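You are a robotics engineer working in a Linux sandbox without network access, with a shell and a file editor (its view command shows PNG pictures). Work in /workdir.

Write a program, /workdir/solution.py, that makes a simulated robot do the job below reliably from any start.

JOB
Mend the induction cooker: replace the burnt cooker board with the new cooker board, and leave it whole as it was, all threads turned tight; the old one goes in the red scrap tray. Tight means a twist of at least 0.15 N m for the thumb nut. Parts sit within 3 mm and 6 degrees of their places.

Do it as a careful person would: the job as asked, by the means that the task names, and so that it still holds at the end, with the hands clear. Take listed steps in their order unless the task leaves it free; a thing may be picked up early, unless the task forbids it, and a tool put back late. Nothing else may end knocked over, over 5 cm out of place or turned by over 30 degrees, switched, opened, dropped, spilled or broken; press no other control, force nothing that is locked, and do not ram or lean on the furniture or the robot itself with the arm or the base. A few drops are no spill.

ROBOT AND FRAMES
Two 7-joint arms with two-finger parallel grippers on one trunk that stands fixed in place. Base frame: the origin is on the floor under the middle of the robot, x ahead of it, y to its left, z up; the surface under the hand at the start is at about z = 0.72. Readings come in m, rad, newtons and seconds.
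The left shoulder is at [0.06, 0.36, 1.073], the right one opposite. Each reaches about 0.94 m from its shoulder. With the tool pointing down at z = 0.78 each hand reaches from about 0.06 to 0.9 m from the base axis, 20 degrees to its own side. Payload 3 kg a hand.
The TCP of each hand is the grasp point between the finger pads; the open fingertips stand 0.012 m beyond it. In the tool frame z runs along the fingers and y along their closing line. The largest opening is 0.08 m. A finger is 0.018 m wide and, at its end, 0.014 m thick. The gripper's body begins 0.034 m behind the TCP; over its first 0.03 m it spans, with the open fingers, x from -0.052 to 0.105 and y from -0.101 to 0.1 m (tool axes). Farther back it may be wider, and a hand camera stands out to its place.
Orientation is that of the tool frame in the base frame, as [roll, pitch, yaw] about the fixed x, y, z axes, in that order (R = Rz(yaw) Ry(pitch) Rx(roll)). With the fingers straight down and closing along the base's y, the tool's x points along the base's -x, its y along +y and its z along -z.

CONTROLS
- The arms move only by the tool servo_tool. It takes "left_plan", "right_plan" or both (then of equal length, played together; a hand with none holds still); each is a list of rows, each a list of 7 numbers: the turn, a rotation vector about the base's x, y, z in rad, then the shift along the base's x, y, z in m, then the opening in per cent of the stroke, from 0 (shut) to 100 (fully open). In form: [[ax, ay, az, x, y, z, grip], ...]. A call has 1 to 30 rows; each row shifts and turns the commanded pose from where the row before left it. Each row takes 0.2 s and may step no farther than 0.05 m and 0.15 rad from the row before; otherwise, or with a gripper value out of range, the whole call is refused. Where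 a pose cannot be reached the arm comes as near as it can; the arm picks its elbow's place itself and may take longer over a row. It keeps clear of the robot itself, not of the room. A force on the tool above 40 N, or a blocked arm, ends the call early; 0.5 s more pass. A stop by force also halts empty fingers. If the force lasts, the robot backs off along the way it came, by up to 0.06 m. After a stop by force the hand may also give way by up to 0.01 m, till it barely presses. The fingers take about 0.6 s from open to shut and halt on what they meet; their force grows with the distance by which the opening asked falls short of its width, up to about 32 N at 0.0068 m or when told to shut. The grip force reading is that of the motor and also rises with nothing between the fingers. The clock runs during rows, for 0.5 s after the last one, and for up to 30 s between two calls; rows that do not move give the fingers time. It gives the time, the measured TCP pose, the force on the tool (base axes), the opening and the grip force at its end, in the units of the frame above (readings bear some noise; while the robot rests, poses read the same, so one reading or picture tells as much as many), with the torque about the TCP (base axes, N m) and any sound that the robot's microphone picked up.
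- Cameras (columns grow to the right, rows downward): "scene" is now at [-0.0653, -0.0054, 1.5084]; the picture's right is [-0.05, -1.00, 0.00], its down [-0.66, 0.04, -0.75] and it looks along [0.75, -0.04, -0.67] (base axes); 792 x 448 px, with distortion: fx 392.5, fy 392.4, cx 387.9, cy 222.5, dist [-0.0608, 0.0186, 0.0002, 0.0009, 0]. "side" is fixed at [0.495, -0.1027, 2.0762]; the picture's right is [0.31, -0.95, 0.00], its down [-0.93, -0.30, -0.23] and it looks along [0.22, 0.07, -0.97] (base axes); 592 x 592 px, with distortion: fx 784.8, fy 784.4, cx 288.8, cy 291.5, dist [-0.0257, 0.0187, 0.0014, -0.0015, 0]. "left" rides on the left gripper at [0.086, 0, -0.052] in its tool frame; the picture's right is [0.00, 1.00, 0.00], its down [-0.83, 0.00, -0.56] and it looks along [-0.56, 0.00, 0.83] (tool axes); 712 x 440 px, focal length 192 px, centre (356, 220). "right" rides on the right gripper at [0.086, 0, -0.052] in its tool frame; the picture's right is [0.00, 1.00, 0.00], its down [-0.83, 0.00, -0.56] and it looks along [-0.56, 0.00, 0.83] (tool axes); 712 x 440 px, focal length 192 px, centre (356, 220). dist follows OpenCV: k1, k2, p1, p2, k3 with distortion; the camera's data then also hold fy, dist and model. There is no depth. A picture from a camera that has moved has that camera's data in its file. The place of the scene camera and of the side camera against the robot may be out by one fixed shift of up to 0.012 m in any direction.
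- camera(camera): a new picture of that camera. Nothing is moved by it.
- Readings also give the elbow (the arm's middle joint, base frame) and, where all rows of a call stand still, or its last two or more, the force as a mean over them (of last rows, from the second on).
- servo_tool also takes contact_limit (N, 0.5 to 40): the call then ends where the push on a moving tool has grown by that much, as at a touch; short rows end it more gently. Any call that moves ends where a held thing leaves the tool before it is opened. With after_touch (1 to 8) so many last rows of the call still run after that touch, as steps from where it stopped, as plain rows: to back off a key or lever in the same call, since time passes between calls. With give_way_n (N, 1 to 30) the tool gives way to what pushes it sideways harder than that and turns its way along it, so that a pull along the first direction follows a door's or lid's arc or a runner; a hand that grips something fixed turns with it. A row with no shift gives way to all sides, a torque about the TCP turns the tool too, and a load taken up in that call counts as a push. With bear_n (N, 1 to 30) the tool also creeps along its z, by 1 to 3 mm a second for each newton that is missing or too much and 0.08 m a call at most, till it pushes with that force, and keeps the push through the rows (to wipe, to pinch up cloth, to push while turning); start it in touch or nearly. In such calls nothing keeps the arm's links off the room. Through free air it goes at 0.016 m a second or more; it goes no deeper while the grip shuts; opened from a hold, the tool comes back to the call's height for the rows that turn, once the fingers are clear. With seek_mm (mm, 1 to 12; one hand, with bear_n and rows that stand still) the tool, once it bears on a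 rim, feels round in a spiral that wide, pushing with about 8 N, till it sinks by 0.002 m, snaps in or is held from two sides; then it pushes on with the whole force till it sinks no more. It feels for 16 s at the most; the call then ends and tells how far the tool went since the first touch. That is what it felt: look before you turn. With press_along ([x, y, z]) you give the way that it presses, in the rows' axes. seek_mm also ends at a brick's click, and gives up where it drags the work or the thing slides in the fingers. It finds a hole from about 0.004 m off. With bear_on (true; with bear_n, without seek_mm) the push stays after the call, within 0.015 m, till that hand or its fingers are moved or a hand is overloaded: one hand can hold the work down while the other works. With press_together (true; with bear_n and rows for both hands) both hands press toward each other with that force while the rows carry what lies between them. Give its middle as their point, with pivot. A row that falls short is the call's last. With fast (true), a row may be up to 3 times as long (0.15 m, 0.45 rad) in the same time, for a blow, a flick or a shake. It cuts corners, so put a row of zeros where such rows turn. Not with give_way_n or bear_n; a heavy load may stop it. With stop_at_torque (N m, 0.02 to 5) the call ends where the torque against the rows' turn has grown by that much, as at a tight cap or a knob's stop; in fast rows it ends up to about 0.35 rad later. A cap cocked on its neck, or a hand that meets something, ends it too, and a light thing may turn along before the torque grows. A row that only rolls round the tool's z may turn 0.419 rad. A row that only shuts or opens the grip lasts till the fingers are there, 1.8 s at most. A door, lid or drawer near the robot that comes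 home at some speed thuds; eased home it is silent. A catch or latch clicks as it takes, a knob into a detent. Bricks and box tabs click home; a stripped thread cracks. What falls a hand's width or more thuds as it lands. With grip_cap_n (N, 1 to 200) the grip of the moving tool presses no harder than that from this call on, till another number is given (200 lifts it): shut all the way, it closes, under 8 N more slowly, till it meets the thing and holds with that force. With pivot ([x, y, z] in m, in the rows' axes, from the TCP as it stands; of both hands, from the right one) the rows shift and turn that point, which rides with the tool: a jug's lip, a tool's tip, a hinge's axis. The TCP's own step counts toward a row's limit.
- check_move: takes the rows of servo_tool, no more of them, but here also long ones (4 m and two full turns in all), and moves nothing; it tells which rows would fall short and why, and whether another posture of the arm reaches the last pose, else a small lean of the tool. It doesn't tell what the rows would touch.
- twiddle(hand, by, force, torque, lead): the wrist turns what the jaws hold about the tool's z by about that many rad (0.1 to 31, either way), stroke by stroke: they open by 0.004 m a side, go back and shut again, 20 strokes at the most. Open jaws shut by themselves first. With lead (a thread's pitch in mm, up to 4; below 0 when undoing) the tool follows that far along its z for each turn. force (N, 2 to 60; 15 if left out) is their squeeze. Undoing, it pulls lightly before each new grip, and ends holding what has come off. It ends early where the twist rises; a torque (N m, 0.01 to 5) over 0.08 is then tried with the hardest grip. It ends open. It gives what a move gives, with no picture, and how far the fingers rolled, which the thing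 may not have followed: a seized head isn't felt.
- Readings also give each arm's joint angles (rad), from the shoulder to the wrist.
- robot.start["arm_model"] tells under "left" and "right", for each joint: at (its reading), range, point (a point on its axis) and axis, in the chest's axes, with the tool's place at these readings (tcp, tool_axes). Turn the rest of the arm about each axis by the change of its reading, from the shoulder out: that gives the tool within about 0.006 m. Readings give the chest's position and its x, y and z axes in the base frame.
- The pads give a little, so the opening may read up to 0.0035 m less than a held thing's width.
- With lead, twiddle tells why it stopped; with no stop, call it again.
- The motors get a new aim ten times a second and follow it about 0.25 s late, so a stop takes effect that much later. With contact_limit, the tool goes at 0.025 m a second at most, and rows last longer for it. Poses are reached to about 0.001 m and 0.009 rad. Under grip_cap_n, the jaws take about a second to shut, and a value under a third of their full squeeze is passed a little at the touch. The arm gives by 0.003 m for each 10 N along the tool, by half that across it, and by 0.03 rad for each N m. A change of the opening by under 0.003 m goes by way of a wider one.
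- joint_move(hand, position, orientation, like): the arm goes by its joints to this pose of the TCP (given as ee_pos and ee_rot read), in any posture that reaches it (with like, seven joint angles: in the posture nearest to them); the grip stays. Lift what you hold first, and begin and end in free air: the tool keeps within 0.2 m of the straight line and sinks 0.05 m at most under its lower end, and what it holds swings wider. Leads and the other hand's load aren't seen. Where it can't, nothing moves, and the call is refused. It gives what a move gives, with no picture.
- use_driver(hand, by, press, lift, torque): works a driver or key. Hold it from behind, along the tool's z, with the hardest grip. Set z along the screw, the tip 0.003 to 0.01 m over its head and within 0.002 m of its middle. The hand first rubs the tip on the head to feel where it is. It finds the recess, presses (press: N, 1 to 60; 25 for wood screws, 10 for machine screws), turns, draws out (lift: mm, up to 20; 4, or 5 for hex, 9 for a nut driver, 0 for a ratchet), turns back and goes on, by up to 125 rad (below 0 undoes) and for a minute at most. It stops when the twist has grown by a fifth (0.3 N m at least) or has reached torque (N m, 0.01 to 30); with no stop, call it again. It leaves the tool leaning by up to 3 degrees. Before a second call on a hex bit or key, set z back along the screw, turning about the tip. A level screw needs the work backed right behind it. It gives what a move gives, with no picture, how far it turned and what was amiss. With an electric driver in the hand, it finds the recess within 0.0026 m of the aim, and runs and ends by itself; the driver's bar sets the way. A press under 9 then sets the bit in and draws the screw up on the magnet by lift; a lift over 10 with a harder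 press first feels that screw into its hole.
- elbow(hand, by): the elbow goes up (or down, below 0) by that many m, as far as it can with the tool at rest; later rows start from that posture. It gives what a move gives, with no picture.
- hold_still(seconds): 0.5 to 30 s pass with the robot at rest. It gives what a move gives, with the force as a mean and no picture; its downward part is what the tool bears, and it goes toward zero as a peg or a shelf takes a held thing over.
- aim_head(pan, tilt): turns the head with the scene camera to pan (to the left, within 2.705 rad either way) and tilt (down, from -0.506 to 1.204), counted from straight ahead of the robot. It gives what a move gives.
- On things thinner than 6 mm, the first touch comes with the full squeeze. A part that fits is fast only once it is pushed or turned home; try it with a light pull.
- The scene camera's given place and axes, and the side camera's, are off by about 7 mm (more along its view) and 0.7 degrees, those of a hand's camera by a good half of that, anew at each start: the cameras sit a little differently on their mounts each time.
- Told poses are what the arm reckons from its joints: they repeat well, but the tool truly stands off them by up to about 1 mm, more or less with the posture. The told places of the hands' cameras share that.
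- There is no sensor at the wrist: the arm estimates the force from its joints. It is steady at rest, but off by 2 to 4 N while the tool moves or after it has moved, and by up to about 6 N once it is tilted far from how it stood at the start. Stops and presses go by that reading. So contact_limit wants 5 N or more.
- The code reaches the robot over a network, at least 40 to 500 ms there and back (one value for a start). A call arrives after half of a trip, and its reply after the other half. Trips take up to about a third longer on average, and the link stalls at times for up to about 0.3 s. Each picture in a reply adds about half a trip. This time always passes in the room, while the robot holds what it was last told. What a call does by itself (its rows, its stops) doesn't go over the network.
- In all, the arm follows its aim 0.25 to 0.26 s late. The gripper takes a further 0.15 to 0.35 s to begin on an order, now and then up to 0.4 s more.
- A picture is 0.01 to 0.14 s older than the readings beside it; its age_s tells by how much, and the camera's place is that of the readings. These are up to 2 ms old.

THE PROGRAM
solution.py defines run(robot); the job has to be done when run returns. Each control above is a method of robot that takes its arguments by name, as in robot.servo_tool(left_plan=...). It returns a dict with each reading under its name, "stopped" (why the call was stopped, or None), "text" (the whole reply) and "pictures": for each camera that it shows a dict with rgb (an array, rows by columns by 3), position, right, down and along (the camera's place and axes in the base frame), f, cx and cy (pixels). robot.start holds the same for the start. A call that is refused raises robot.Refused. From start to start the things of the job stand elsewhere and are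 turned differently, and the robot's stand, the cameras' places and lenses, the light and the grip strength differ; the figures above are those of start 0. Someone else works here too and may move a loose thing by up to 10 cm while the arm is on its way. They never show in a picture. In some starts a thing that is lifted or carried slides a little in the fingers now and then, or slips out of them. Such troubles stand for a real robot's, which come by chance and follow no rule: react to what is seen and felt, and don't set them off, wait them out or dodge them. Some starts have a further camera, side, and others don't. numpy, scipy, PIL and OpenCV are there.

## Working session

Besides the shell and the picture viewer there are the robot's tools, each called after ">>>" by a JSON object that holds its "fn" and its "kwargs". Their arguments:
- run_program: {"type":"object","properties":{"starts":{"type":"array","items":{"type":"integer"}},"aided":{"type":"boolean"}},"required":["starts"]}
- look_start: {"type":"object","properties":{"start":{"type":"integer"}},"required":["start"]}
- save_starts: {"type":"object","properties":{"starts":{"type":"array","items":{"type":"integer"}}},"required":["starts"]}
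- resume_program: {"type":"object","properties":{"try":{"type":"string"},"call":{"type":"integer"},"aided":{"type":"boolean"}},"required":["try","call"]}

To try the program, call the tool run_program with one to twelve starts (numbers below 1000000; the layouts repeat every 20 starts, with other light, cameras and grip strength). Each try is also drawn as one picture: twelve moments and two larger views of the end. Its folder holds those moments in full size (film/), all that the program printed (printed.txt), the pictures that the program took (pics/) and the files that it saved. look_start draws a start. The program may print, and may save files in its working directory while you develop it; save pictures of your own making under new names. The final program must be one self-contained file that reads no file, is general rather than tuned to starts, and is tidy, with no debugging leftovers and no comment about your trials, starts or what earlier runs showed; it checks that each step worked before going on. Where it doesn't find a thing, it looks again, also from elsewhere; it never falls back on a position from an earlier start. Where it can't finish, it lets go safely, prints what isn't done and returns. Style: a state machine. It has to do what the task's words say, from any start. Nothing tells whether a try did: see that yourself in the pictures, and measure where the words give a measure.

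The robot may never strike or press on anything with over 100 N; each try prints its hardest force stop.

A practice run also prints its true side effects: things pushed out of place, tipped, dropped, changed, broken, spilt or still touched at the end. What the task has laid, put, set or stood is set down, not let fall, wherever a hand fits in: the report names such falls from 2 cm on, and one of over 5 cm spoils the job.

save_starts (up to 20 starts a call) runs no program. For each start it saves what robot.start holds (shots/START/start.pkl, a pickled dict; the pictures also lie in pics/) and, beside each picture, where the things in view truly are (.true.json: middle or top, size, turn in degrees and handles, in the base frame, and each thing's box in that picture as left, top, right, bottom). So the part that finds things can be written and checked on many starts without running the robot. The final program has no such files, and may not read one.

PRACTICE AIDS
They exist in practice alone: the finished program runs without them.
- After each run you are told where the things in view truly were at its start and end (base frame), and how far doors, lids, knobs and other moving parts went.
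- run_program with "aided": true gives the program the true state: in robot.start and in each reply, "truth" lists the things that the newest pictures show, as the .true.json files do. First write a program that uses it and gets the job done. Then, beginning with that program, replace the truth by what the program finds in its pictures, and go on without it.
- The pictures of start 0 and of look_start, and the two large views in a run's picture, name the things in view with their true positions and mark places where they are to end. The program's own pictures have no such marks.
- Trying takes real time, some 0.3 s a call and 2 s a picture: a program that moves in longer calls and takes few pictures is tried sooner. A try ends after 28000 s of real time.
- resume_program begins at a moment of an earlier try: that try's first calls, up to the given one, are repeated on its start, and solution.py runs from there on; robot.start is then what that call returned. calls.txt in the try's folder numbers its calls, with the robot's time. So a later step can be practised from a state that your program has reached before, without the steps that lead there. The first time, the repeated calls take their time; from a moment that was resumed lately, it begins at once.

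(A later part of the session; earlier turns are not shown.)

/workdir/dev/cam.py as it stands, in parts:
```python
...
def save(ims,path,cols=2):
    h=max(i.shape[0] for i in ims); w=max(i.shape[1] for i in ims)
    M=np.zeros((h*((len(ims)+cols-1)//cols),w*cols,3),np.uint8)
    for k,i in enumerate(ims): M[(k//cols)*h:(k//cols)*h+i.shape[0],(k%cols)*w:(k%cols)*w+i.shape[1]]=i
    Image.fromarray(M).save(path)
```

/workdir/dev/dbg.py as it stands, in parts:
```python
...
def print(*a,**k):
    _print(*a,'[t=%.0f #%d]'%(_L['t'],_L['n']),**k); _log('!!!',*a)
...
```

>>> {"fn": "run_program", "kwargs": {"starts": [86420,86422,86423,86428,86429,86431,86433,86434,86436,86443,86447,86449]}}

```text
start 86420: the program ran to its end; ended at 1174 s after 658 calls; force stops 0; side effects: none; picture: runs/043_start86420/film.png
truly, at the start (base frame, m): new cooker board middle [0.811, -0.274, 0.744], turned -146.0 degrees; heating coil middle [0.757, 0.01, 0.769], turned -90.0 degrees; thumb nut middle [0.808, -0.069, 0.772], turned -90.0 degrees; thumb nut middle [0.808, 0.089, 0.772], turned -90.0 degrees; thumb nut middle [0.663, 0.01, 0.772], turned -90.0 degrees; burnt cooker board middle [0.815, 0.01, 0.744], turned -90.0 degrees; scrap top [0.836, 0.288, 0.724], turned -92.0 degrees; opened induction cooker middle [0.745, 0.01, 0.745], turned -90.0 degrees; spare board pad middle [0.838, -0.24, 0.725], turned -125.0 degrees
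truly, at the end (base frame, m): new cooker board middle [0.815, 0.007, 0.744], turned -91.0 degrees; heating coil middle [0.759, 0.008, 0.769], turned -91.0 degrees; thumb nut middle [0.807, -0.072, 0.772], turned -10.0 degrees; thumb nut middle [0.81, 0.085, 0.772], turned -2.0 degrees; thumb nut middle [0.664, 0.009, 0.772], turned -7.0 degrees; burnt cooker board middle [0.836, 0.287, 0.738], turned -93.0 degrees; scrap top [0.836, 0.288, 0.724], turned -92.0 degrees; red scrap tray middle [0.836, 0.288, 0.731], turned -92.0 degrees; spare board pad middle [0.838, -0.24, 0.725], turned -125.0 degrees
The cooker is mended.

start 86422: the program ran to its end; ended at 1251 s after 749 calls; force stops 0; side effects: none; picture: runs/043_start86422/film.png
truly, at the start (base frame, m): new cooker board middle [0.727, -0.207, 0.744], turned 62.0 degrees; heating coil middle [0.757, 0.01, 0.769], turned -90.0 degrees; thumb nut middle [0.808, -0.069, 0.772], turned -90.0 degrees; thumb nut middle [0.808, 0.089, 0.772], turned -90.0 degrees; thumb nut middle [0.663, 0.01, 0.772], turned -90.0 degrees; burnt cooker board middle [0.815, 0.01, 0.744], turned -90.0 degrees; scrap top [0.832, 0.306, 0.724], turned -113.0 degrees; spare board pad middle [0.783, -0.253, 0.725], turned -92.0 degrees; red scrap tray middle [0.832, 0.306, 0.731], turned -113.0 degrees; opened induction cooker middle [0.745, 0.01, 0.745], turned -90.0 degrees
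truly, at the end (base frame, m): new cooker board middle [0.814, 0.008, 0.744], turned -90.0 degrees; heating coil middle [0.757, 0.009, 0.769], turned -91.0 degrees; thumb nut middle [0.807, -0.071, 0.772], turned -86.0 degrees; thumb nut middle [0.808, 0.087, 0.772], turned -12.0 degrees; thumb nut middle [0.663, 0.009, 0.772], turned -1.0 degrees; burnt cooker board middle [0.832, 0.307, 0.738], turned 66.0 degrees; scrap top [0.832, 0.306, 0.724], turned -113.0 degrees; spare board pad middle [0.783, -0.253, 0.725], turned -92.0 degrees; red scrap tray middle [0.832, 0.306, 0.731], turned -113.0 degrees
While trying to set the right thumb nut on its thread: stopped in row 14 (right hand): the held thing left the tool
While trying to set the right thumb nut on its thread: stopped in row 14 (right hand): the held thing left the tool
The cooker is mended.

start 86423: the program ran to its end; ended at 1192 s after 715 calls; force stops 0; side effects: none; picture: runs/043_start86423/film.png
truly, at the start (base frame, m): new cooker board middle [0.741, -0.214, 0.744], turned 75.0 degrees; heating coil middle [0.757, 0.01, 0.769], turned -90.0 degrees; thumb nut middle [0.808, -0.069, 0.772], turned -90.0 degrees; thumb nut middle [0.808, 0.089, 0.772], turned -90.0 degrees; thumb nut middle [0.663, 0.01, 0.772], turned -90.0 degrees; burnt cooker board middle [0.815, 0.01, 0.744], turned -90.0 degrees; scrap top [0.779, 0.312, 0.724], turned -84.0 degrees; red scrap tray middle [0.779, 0.312, 0.731], turned -84.0 degrees; opened induction cooker middle [0.745, 0.01, 0.745], turned -90.0 degrees; spare board pad middle [0.798, -0.228, 0.725], turned -72.0 degrees
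truly, at the end (base frame, m): new cooker board middle [0.816, 0.007, 0.744], turned -90.0 degrees; heating coil middle [0.759, 0.007, 0.769], turned -91.0 degrees; thumb nut middle [0.809, -0.072, 0.772], turned -2.0 degrees; thumb nut middle [0.81, 0.086, 0.772], turned -4.0 degrees; thumb nut middle [0.665, 0.008, 0.772], turned -3.0 degrees; burnt cooker board middle [0.78, 0.31, 0.738], turned -84.0 degrees; scrap top [0.779, 0.312, 0.724], turned -84.0 degrees; red scrap tray middle [0.779, 0.312, 0.731], turned -84.0 degrees; spare board pad middle [0.798, -0.228, 0.725], turned -72.0 degrees
The cooker is mended.

start 86428: the program ran to its end; ended at 1156 s after 700 calls; force stops 0; side effects: none; picture: runs/043_start86428/film.png
truly, at the start (base frame, m): new cooker board middle [0.662, -0.243, 0.741], turned -141.0 degrees; heating coil middle [0.757, 0.01, 0.769], turned -90.0 degrees; thumb nut middle [0.808, -0.069, 0.772], turned -90.0 degrees; thumb nut middle [0.808, 0.089, 0.772], turned -90.0 degrees; thumb nut middle [0.663, 0.01, 0.772], turned -90.0 degrees; burnt cooker board middle [0.815, 0.01, 0.744], turned -90.0 degrees; scrap top [0.779, 0.332, 0.724], turned -105.0 degrees; spare board pad middle [0.763, -0.232, 0.725], turned -105.0 degrees; opened induction cooker middle [0.745, 0.01, 0.745], turned -90.0 degrees; red scrap tray middle [0.779, 0.332, 0.731], turned -105.0 degrees
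truly, at the end (base frame, m): new cooker board middle [0.814, 0.011, 0.744], turned -90.0 degrees; heating coil middle [0.757, 0.01, 0.769], turned -90.0 degrees; thumb nut middle [0.807, -0.068, 0.772], turned -8.0 degrees; thumb nut middle [0.807, 0.09, 0.772], turned 2.0 degrees; thumb nut middle [0.662, 0.01, 0.772], turned -7.0 degrees; burnt cooker board middle [0.778, 0.332, 0.738], turned -105.0 degrees; scrap top [0.779, 0.332, 0.724], turned -105.0 degrees; red scrap tray middle [0.779, 0.332, 0.731], turned -105.0 degrees; spare board pad middle [0.763, -0.232, 0.725], turned -105.0 degrees
While trying to lift out the coil: stopped in row 8 (left hand): the held thing left the tool
The cooker is mended.

start 86429: the program ran to its end; ended at 1122 s after 673 calls; force stops 0; side effects: none; picture: runs/043_start86429/film.png
truly, at the start (base frame, m): new cooker board middle [0.798, -0.339, 0.744], turned -71.0 degrees; heating coil middle [0.757, 0.01, 0.769], turned -90.0 degrees; thumb nut middle [0.808, -0.069, 0.772], turned -90.0 degrees; thumb nut middle [0.808, 0.089, 0.772], turned -90.0 degrees; thumb nut middle [0.663, 0.01, 0.772], turned -90.0 degrees; burnt cooker board middle [0.815, 0.01, 0.744], turned -90.0 degrees; scrap top [0.794, 0.282, 0.724], turned -113.0 degrees; spare board pad middle [0.792, -0.256, 0.725], turned -113.0 degrees; red scrap tray middle [0.794, 0.282, 0.731], turned -113.0 degrees; opened induction cooker middle [0.745, 0.01, 0.745], turned -90.0 degrees
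truly, at the end (base frame, m): new cooker board middle [0.814, 0.008, 0.744], turned -90.0 degrees; heating coil middle [0.757, 0.008, 0.769], turned -90.0 degrees; thumb nut middle [0.808, -0.07, 0.772], turned -10.0 degrees; thumb nut middle [0.808, 0.087, 0.772], turned -14.0 degrees; thumb nut middle [0.663, 0.009, 0.772], turned 1.0 degrees; burnt cooker board middle [0.795, 0.282, 0.738], turned 66.0 degrees; scrap top [0.794, 0.282, 0.724], turned -113.0 degrees; red scrap tray middle [0.794, 0.282, 0.731], turned -113.0 degrees; spare board pad middle [0.792, -0.256, 0.725], turned -113.0 degrees
While trying to put the coil in its seat: the coil is not where it was
The cooker is mended.

start 86431: the program ran to its end; ended at 1397 s after 678 calls; force stops 0; side effects: none; picture: runs/043_start86431/film.png
truly, at the start (base frame, m): new cooker board middle [0.822, -0.251, 0.744], turned 142.0 degrees; heating coil middle [0.757, 0.01, 0.769], turned -90.0 degrees; thumb nut middle [0.808, -0.069, 0.772], turned -90.0 degrees; thumb nut middle [0.808, 0.089, 0.772], turned -90.0 degrees; thumb nut middle [0.663, 0.01, 0.772], turned -90.0 degrees; burnt cooker board middle [0.815, 0.01, 0.744], turned -90.0 degrees; scrap top [0.782, 0.306, 0.724], turned -113.0 degrees; spare board pad middle [0.853, -0.243, 0.725], turned -83.0 degrees; red scrap tray middle [0.782, 0.306, 0.731], turned -113.0 degrees; opened induction cooker middle [0.745, 0.01, 0.745], turned -90.0 degrees
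truly, at the end (base frame, m): new cooker board middle [0.813, 0.008, 0.744], turned -91.0 degrees; heating coil middle [0.756, 0.008, 0.769], turned -90.0 degrees; thumb nut middle [0.806, -0.071, 0.772], turned -4.0 degrees; thumb nut middle [0.807, 0.086, 0.772], turned -14.0 degrees; thumb nut middle [0.661, 0.009, 0.772], turned 0.0 degrees; burnt cooker board middle [0.781, 0.306, 0.738], turned 67.0 degrees; scrap top [0.782, 0.306, 0.724], turned -113.0 degrees; red scrap tray middle [0.782, 0.306, 0.731], turned -113.0 degrees; spare board pad middle [0.853, -0.243, 0.725], turned -83.0 degrees
The cooker is mended.

start 86433: the program ran to its end; ended at 1246 s after 701 calls; force stops 0; side effects: none; picture: runs/043_start86433/film.png
truly, at the start (base frame, m): new cooker board middle [0.741, -0.287, 0.744], turned 51.0 degrees; heating coil middle [0.757, 0.01, 0.769], turned -90.0 degrees; thumb nut middle [0.808, -0.069, 0.772], turned -90.0 degrees; thumb nut middle [0.808, 0.089, 0.772], turned -90.0 degrees; thumb nut middle [0.663, 0.01, 0.772], turned -90.0 degrees; burnt cooker board middle [0.815, 0.01, 0.744], turned -90.0 degrees; scrap top [0.777, 0.264, 0.724], turned -97.0 degrees; opened induction cooker middle [0.745, 0.01, 0.745], turned -90.0 degrees; spare board pad middle [0.801, -0.244, 0.725], turned -87.0 degrees
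truly, at the end (base frame, m): new cooker board middle [0.812, 0.011, 0.744], turned -90.0 degrees; heating coil middle [0.755, 0.01, 0.769], turned -90.0 degrees; thumb nut middle [0.806, -0.068, 0.772], turned -9.0 degrees; thumb nut middle [0.805, 0.089, 0.772], turned 0.0 degrees; thumb nut middle [0.66, 0.01, 0.772], turned 2.0 degrees; burnt cooker board middle [0.777, 0.263, 0.738], turned -98.0 degrees; scrap top [0.777, 0.264, 0.724], turned -97.0 degrees; red scrap tray middle [0.777, 0.264, 0.731], turned -97.0 degrees; spare board pad middle [0.801, -0.244, 0.725], turned -87.0 degrees
While trying to put the new board in its seat: the new board has slid to the fingertips
The cooker is mended.

start 86434: the program ran to its end; ended at 1346 s after 683 calls; force stops 0; side effects: none; picture: runs/043_start86434/film.png
truly, at the start (base frame, m): new cooker board middle [0.841, -0.205, 0.744], turned -178.0 degrees; heating coil middle [0.757, 0.01, 0.769], turned -90.0 degrees; thumb nut middle [0.808, -0.069, 0.772], turned -90.0 degrees; thumb nut middle [0.808, 0.089, 0.772], turned -90.0 degrees; thumb nut middle [0.663, 0.01, 0.772], turned -90.0 degrees; burnt cooker board middle [0.815, 0.01, 0.744], turned -90.0 degrees; scrap top [0.842, 0.311, 0.724], turned -60.0 degrees; opened induction cooker middle [0.745, 0.01, 0.745], turned -90.0 degrees; spare board pad middle [0.777, -0.226, 0.725], turned -101.0 degrees
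truly, at the end (base frame, m): new cooker board middle [0.813, 0.011, 0.744], turned -90.0 degrees; heating coil middle [0.755, 0.011, 0.769], turned -90.0 degrees; thumb nut middle [0.806, -0.068, 0.772], turned -11.0 degrees; thumb nut middle [0.807, 0.09, 0.772], turned -17.0 degrees; thumb nut middle [0.662, 0.012, 0.772], turned -3.0 degrees; burnt cooker board middle [0.841, 0.311, 0.738], turned -60.0 degrees; scrap top [0.842, 0.311, 0.724], turned -60.0 degrees; spare board pad middle [0.777, -0.226, 0.725], turned -101.0 degrees; red scrap tray middle [0.842, 0.311, 0.731], turned -60.0 degrees
The cooker is mended.

start 86436: the program ran to its end; ended at 1178 s after 717 calls; force stops 0; side effects: none; picture: runs/043_start86436/film.png
truly, at the start (base frame, m): new cooker board middle [0.724, -0.247, 0.743], turned 15.0 degrees; heating coil middle [0.757, 0.01, 0.769], turned -90.0 degrees; thumb nut middle [0.808, -0.069, 0.772], turned -90.0 degrees; thumb nut middle [0.808, 0.089, 0.772], turned -90.0 degrees; thumb nut middle [0.663, 0.01, 0.772], turned -90.0 degrees; burnt cooker board middle [0.815, 0.01, 0.744], turned -90.0 degrees; scrap top [0.777, 0.325, 0.724], turned -85.0 degrees; opened induction cooker middle [0.745, 0.01, 0.745], turned -90.0 degrees; red scrap tray middle [0.777, 0.325, 0.731], turned -85.0 degrees; spare board pad middle [0.817, -0.24, 0.725], turned -120.0 degrees
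truly, at the end (base frame, m): new cooker board middle [0.814, 0.008, 0.744], turned -90.0 degrees; heating coil middle [0.756, 0.008, 0.769], turned -90.0 degrees; thumb nut middle [0.808, -0.07, 0.772], turned 3.0 degrees; thumb nut middle [0.808, 0.087, 0.772], turned -15.0 degrees; thumb nut middle [0.663, 0.009, 0.772], turned 1.0 degrees; burnt cooker board middle [0.777, 0.325, 0.738], turned -85.0 degrees; scrap top [0.777, 0.325, 0.724], turned -85.0 degrees; red scrap tray middle [0.777, 0.325, 0.731], turned -85.0 degrees; spare board pad middle [0.818, -0.24, 0.725], turned -120.0 degrees
The cooker is mended.

start 86443: the program ran to its end; ended at 1277 s after 741 calls; force stops 0; side effects: none; picture: runs/043_start86443/film.png
truly, at the start (base frame, m): new cooker board middle [0.741, -0.214, 0.744], turned 75.0 degrees; heating coil middle [0.757, 0.01, 0.769], turned -90.0 degrees; thumb nut middle [0.808, -0.069, 0.772], turned -90.0 degrees; thumb nut middle [0.808, 0.089, 0.772], turned -90.0 degrees; thumb nut middle [0.663, 0.01, 0.772], turned -90.0 degrees; burnt cooker board middle [0.815, 0.01, 0.744], turned -90.0 degrees; scrap top [0.779, 0.312, 0.724], turned -84.0 degrees; spare board pad middle [0.798, -0.228, 0.725], turned -72.0 degrees
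truly, at the end (base frame, m): new cooker board middle [0.814, 0.011, 0.744], turned -90.0 degrees; heating coil middle [0.757, 0.011, 0.769], turned -90.0 degrees; thumb nut middle [0.808, -0.068, 0.772], turned -14.0 degrees; thumb nut middle [0.807, 0.089, 0.772], turned -22.0 degrees; thumb nut middle [0.662, 0.01, 0.772], turned 0.0 degrees; burnt cooker board middle [0.779, 0.312, 0.738], turned -83.0 degrees; scrap top [0.779, 0.312, 0.724], turned -84.0 degrees; red scrap tray middle [0.779, 0.312, 0.731], turned -84.0 degrees; spare board pad middle [0.798, -0.228, 0.725], turned -72.0 degrees
While trying to put the new board in its seat: stopped in row 7 (right hand): the held thing left the tool
The cooker is mended.

start 86447: the program ran to its end; ended at 1188 s after 703 calls; force stops 0; side effects: none; picture: runs/043_start86447/film.png
truly, at the start (base frame, m): new cooker board middle [0.798, -0.409, 0.743], turned 52.0 degrees; heating coil middle [0.757, -0.09, 0.769], turned -90.0 degrees; thumb nut middle [0.808, -0.169, 0.772], turned -90.0 degrees; thumb nut middle [0.808, -0.011, 0.772], turned -90.0 degrees; thumb nut middle [0.663, -0.09, 0.772], turned -90.0 degrees; burnt cooker board middle [0.815, -0.09, 0.744], turned -90.0 degrees; scrap top [0.764, 0.21, 0.724], turned -55.0 degrees; red scrap tray middle [0.764, 0.21, 0.731], turned -55.0 degrees; opened induction cooker middle [0.745, -0.09, 0.745], turned -90.0 degrees; spare board pad middle [0.844, -0.335, 0.725], turned -110.0 degrees
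truly, at the end (base frame, m): new cooker board middle [0.813, -0.093, 0.744], turned -90.0 degrees; heating coil middle [0.757, -0.093, 0.769], turned -90.0 degrees; thumb nut middle [0.807, -0.172, 0.772], turned 3.0 degrees; thumb nut middle [0.808, -0.014, 0.772], turned -4.0 degrees; thumb nut middle [0.662, -0.092, 0.772], turned -9.0 degrees; burnt cooker board middle [0.765, 0.21, 0.738], turned -55.0 degrees; scrap top [0.764, 0.21, 0.724], turned -55.0 degrees; red scrap tray middle [0.764, 0.21, 0.731], turned -55.0 degrees; spare board pad middle [0.844, -0.335, 0.725], turned -110.0 degrees; opened induction cooker middle [0.744, -0.092, 0.745], turned -90.0 degrees
The cooker is mended.

start 86449: the program ran to its end; ended at 1246 s after 716 calls; force stops 0; side effects: none; picture: runs/043_start86449/film.png
truly, at the start (base frame, m): new cooker board middle [0.798, -0.339, 0.744], turned -71.0 degrees; heating coil middle [0.757, 0.01, 0.769], turned -90.0 degrees; thumb nut middle [0.808, -0.069, 0.772], turned -90.0 degrees; thumb nut middle [0.808, 0.089, 0.772], turned -90.0 degrees; thumb nut middle [0.663, 0.01, 0.772], turned -90.0 degrees; burnt cooker board middle [0.815, 0.01, 0.744], turned -90.0 degrees; scrap top [0.794, 0.282, 0.724], turned -113.0 degrees; red scrap tray middle [0.794, 0.282, 0.731], turned -113.0 degrees; opened induction cooker middle [0.745, 0.01, 0.745], turned -90.0 degrees; spare board pad middle [0.792, -0.256, 0.725], turned -113.0 degrees
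truly, at the end (base frame, m): new cooker board middle [0.815, 0.011, 0.744], turned -90.0 degrees; heating coil middle [0.758, 0.011, 0.769], turned -90.0 degrees; thumb nut middle [0.808, -0.068, 0.772], turned -11.0 degrees; thumb nut middle [0.809, 0.09, 0.772], turned -17.0 degrees; thumb nut middle [0.663, 0.012, 0.772], turned 0.0 degrees; burnt cooker board middle [0.795, 0.283, 0.738], turned 67.0 degrees; scrap top [0.794, 0.282, 0.724], turned -113.0 degrees; red scrap tray middle [0.794, 0.282, 0.731], turned -113.0 degrees; spare board pad middle [0.792, -0.256, 0.725], turned -113.0 degrees
The cooker is mended.
```

```bash
cd /workdir && md5sum solution.py dev/final_042.py && wc -l solution.py && python -m py_compile solution.py && echo compiled && grep -nE "open\(|pickle|truth|imwrite|\.save\(|np\.load|imread" solution.py; ls; ls -d */ | head; ls tries 2>/dev/null | tail -15
```

```text
a500617fbc2d1f8157a278ba78bb8b7c  solution.py
a500617fbc2d1f8157a278ba78bb8b7c  dev/final_042.py
1736 solution.py
compiled
__pycache__
dev
pics
runs
shots
solution.py
src
start0
__pycache__/
dev/
pics/
runs/
shots/
src/
start0/
```

```bash
cd /workdir && ls runs | tail -30; d=$(ls -d runs/*043* | head -1); echo $d; ls $d | head -30
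```

```text
041_start200
041_start201
041_start202
041_start203
041_start207
041_start209
042_start5004
042_start5010
042_start5021
042_start5026
042_start5035
042_start5037
042_start5045
042_start5050
042_start5052
042_start5059
042_start5067
042_start5078
043_start86420
043_start86422
043_start86423
043_start86428
043_start86429
043_start86431
043_start86433
043_start86434
043_start86436
043_start86443
043_start86447
043_start86449
runs/043_start86420
calls.txt
film
film.png
pics
printed.txt
solution.py
```

```bash
cd /workdir && ls runs/043_start86420/film; for d in runs/042_* runs/043_*; do echo "== $d $(md5sum < $d/solution.py | cut -c1-8): $(tail -n 2 $d/printed.txt | tr '\n' '|' | cut -c1-200)"; done
python - <<'E'
import glob
from PIL import Image, ImageDraw
ds=sorted(glob.glob('runs/043_*'))
print(Image.open(ds[0]+'/film.png').size)
ims=[]
for d in ds:
    fs=sorted(glob.glob(d+'/film/*'))
    im=Image.open(fs[-1]).convert('RGB')
    im.thumbnail((640,480))
    ImageDraw.Draw(im).text((5,5),d.split('/')[-1]+' '+fs[-1].split('/')[-1],fill=(255,255,0))
    ims.append(im)
w=max(i.width for i in ims);h=max(i.height for i in ims)
S=Image.new('RGB',(3*w,4*h))
for k,i in enumerate(ims): S.paste(i,((k%3)*w,(k//3)*h))
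S.save('dev/end_043.png');print(S.size)
E
```

```text
00_0s.png
01_39s.png
02_77s.png
03_134s.png
04_194s.png
05_275s.png
06_388s.png
07_541s.png
08_714s.png
09_883s.png
10_1037s.png
11_1174s.png
== runs/042_start5004 a500617f: The cooker is mended.|
== runs/042_start5010 a500617f: While trying to set the front thumb nut on its thread: stopped in row 10 (right hand): the held thing left the tool|The cooker is mended.|
== runs/042_start5021 a500617f: The cooker is mended.|
== runs/042_start5026 a500617f: The cooker is mended.|
== runs/042_start5035 a500617f: While trying to put the new board in its seat: the new board is not where it was|The cooker is mended.|
== runs/042_start5037 a500617f: While trying to lift out the coil: stopped in row 8 (left hand): the held thing left the tool|The cooker is mended.|
== runs/042_start5045 a500617f: While trying to set the right thumb nut on its thread: stopped in row 8 (right hand): the held thing left the tool|The cooker is mended.|
== runs/042_start5050 a500617f: The cooker is mended.|
== runs/042_start5052 a500617f: While trying to put the coil in its seat: stopped in row 18 (left hand): the held thing left the tool|The cooker is mended.|
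== runs/042_start5059 a500617f: The cooker is mended.|
== runs/042_start5067 a500617f: The cooker is mended.|
== runs/042_start5078 a500617f: The cooker is mended.|
== runs/043_start86420 a500617f: The cooker is mended.|
== runs/043_start86422 a500617f: While trying to set the right thumb nut on its thread: stopped in row 14 (right hand): the held thing left the tool|The cooker is mended.|
== runs/043_start86423 a500617f: The cooker is mended.|
== runs/043_start86428 a500617f: While trying to lift out the coil: stopped in row 8 (left hand): the held thing left the tool|The cooker is mended.|
== runs/043_start86429 a500617f: While trying to put the coil in its seat: the coil is not where it was|The cooker is mended.|
== runs/043_start86431 a500617f: The cooker is mended.|
== runs/043_start86433 a500617f: While trying to put the new board in its seat: the new board has slid to the fingertips|The cooker is mended.|
== runs/043_start86434 a500617f: The cooker is mended.|
== runs/043_start86436 a500617f: The cooker is mended.|
== runs/043_start86443 a500617f: While trying to put the new board in its seat: stopped in row 7 (right hand): the held thing left the tool|The cooker is mended.|
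== runs/043_start86447 a500617f: The cooker is mended.|
== runs/043_start86449 a500617f: The cooker is mended.|
(1280, 1000)
(1920, 1600)
```

View /workdir/dev/end_043.png

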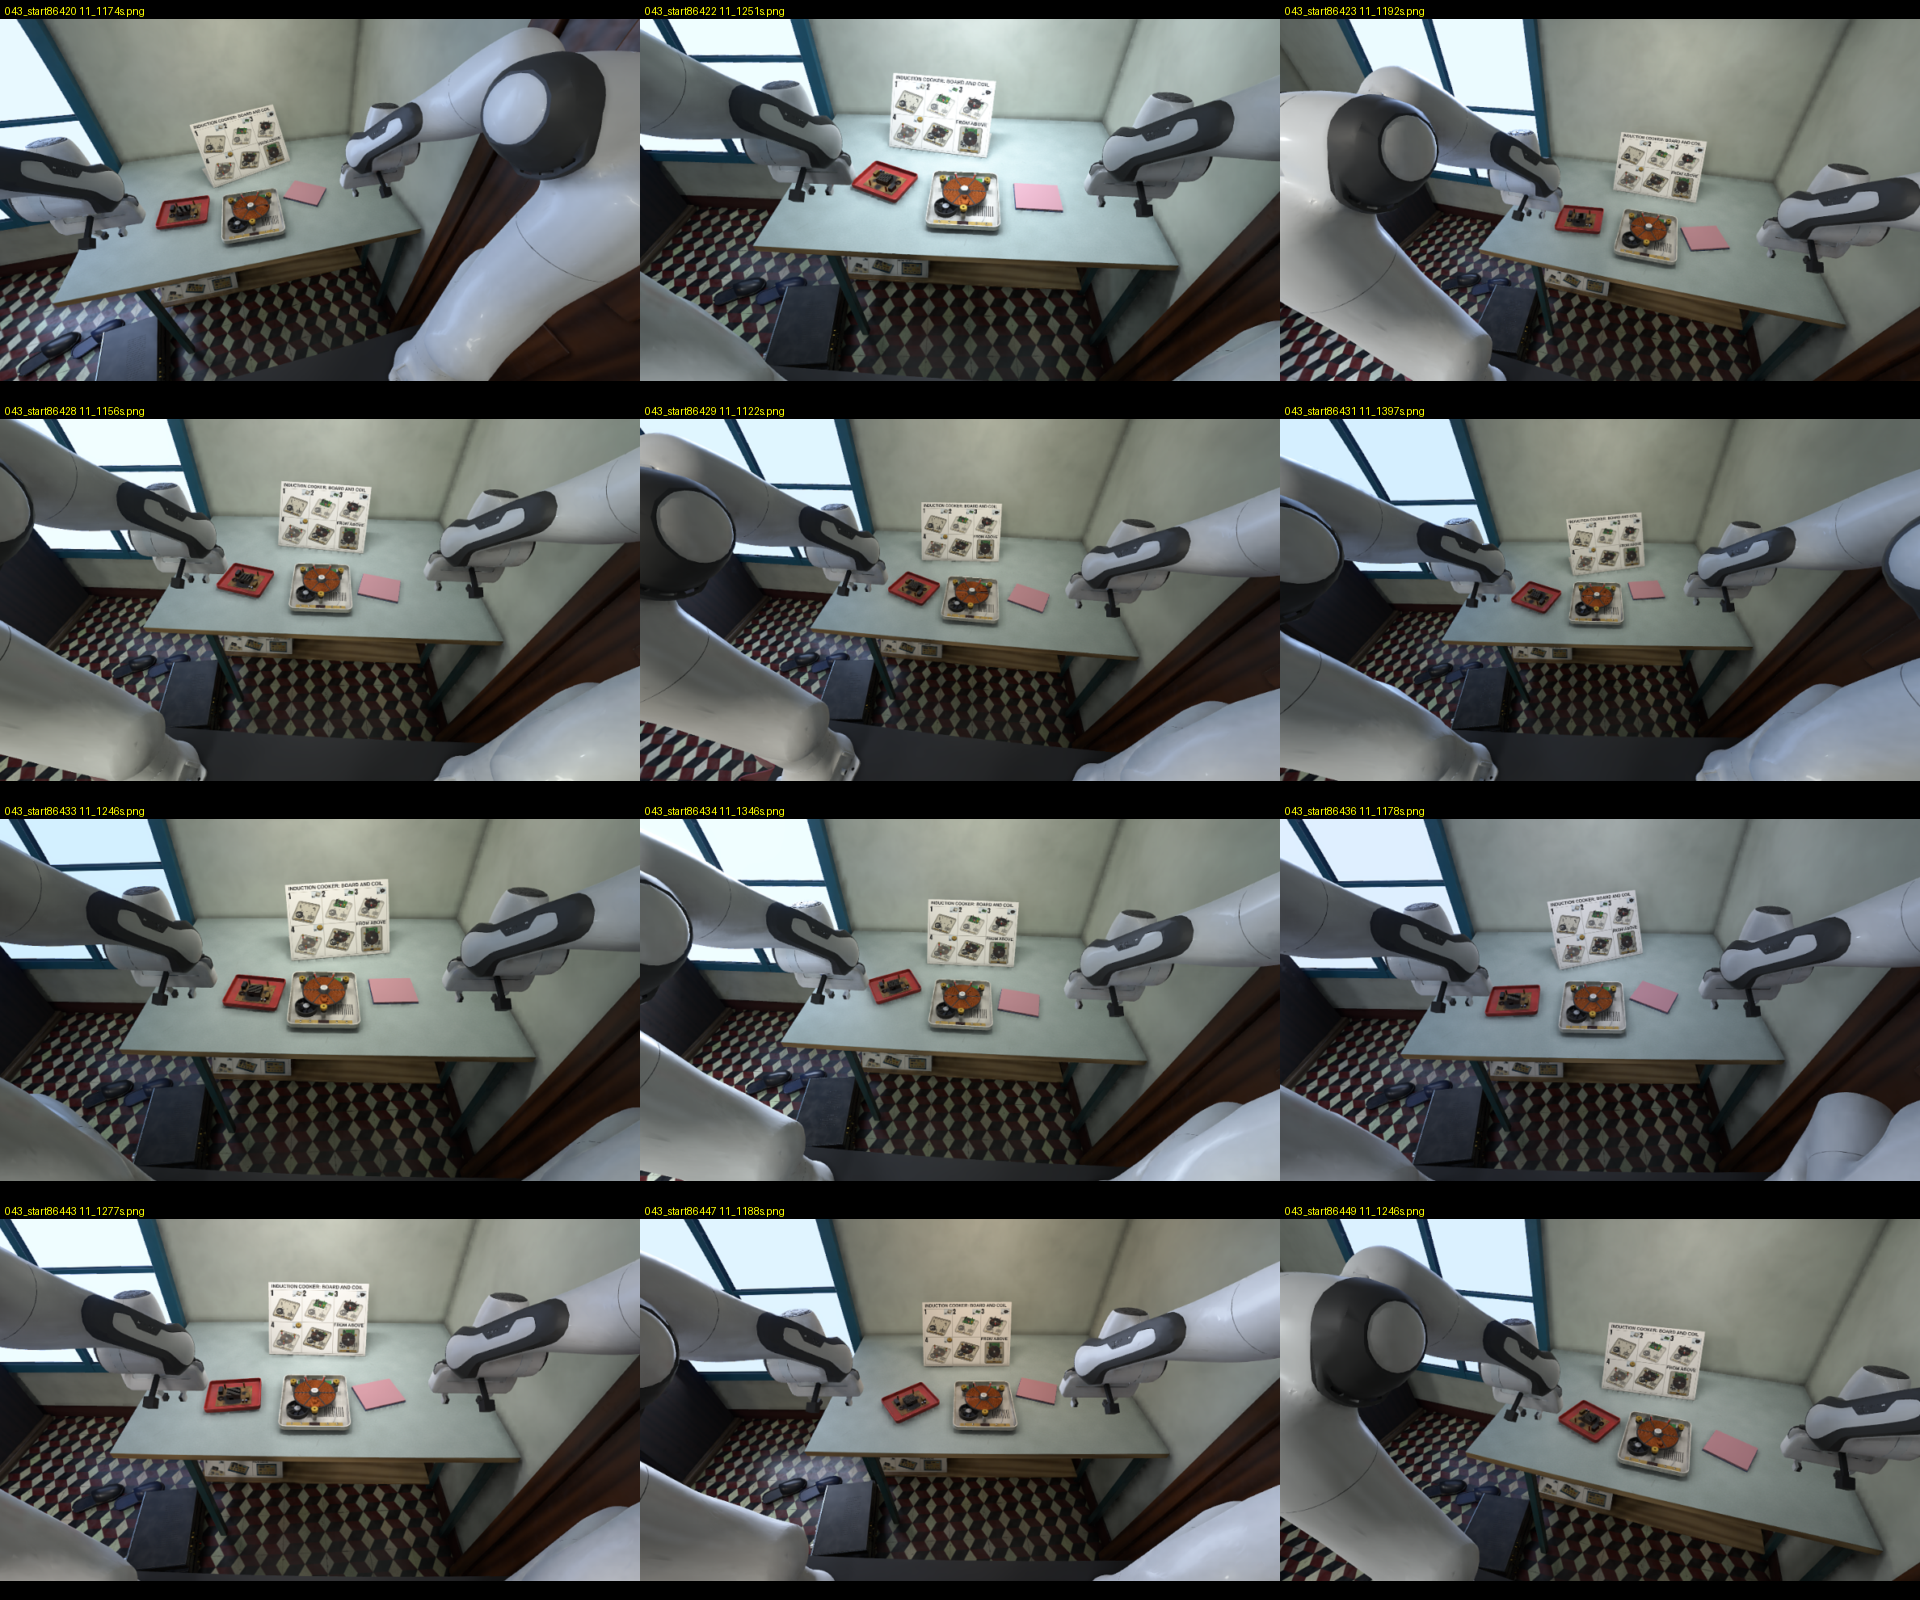

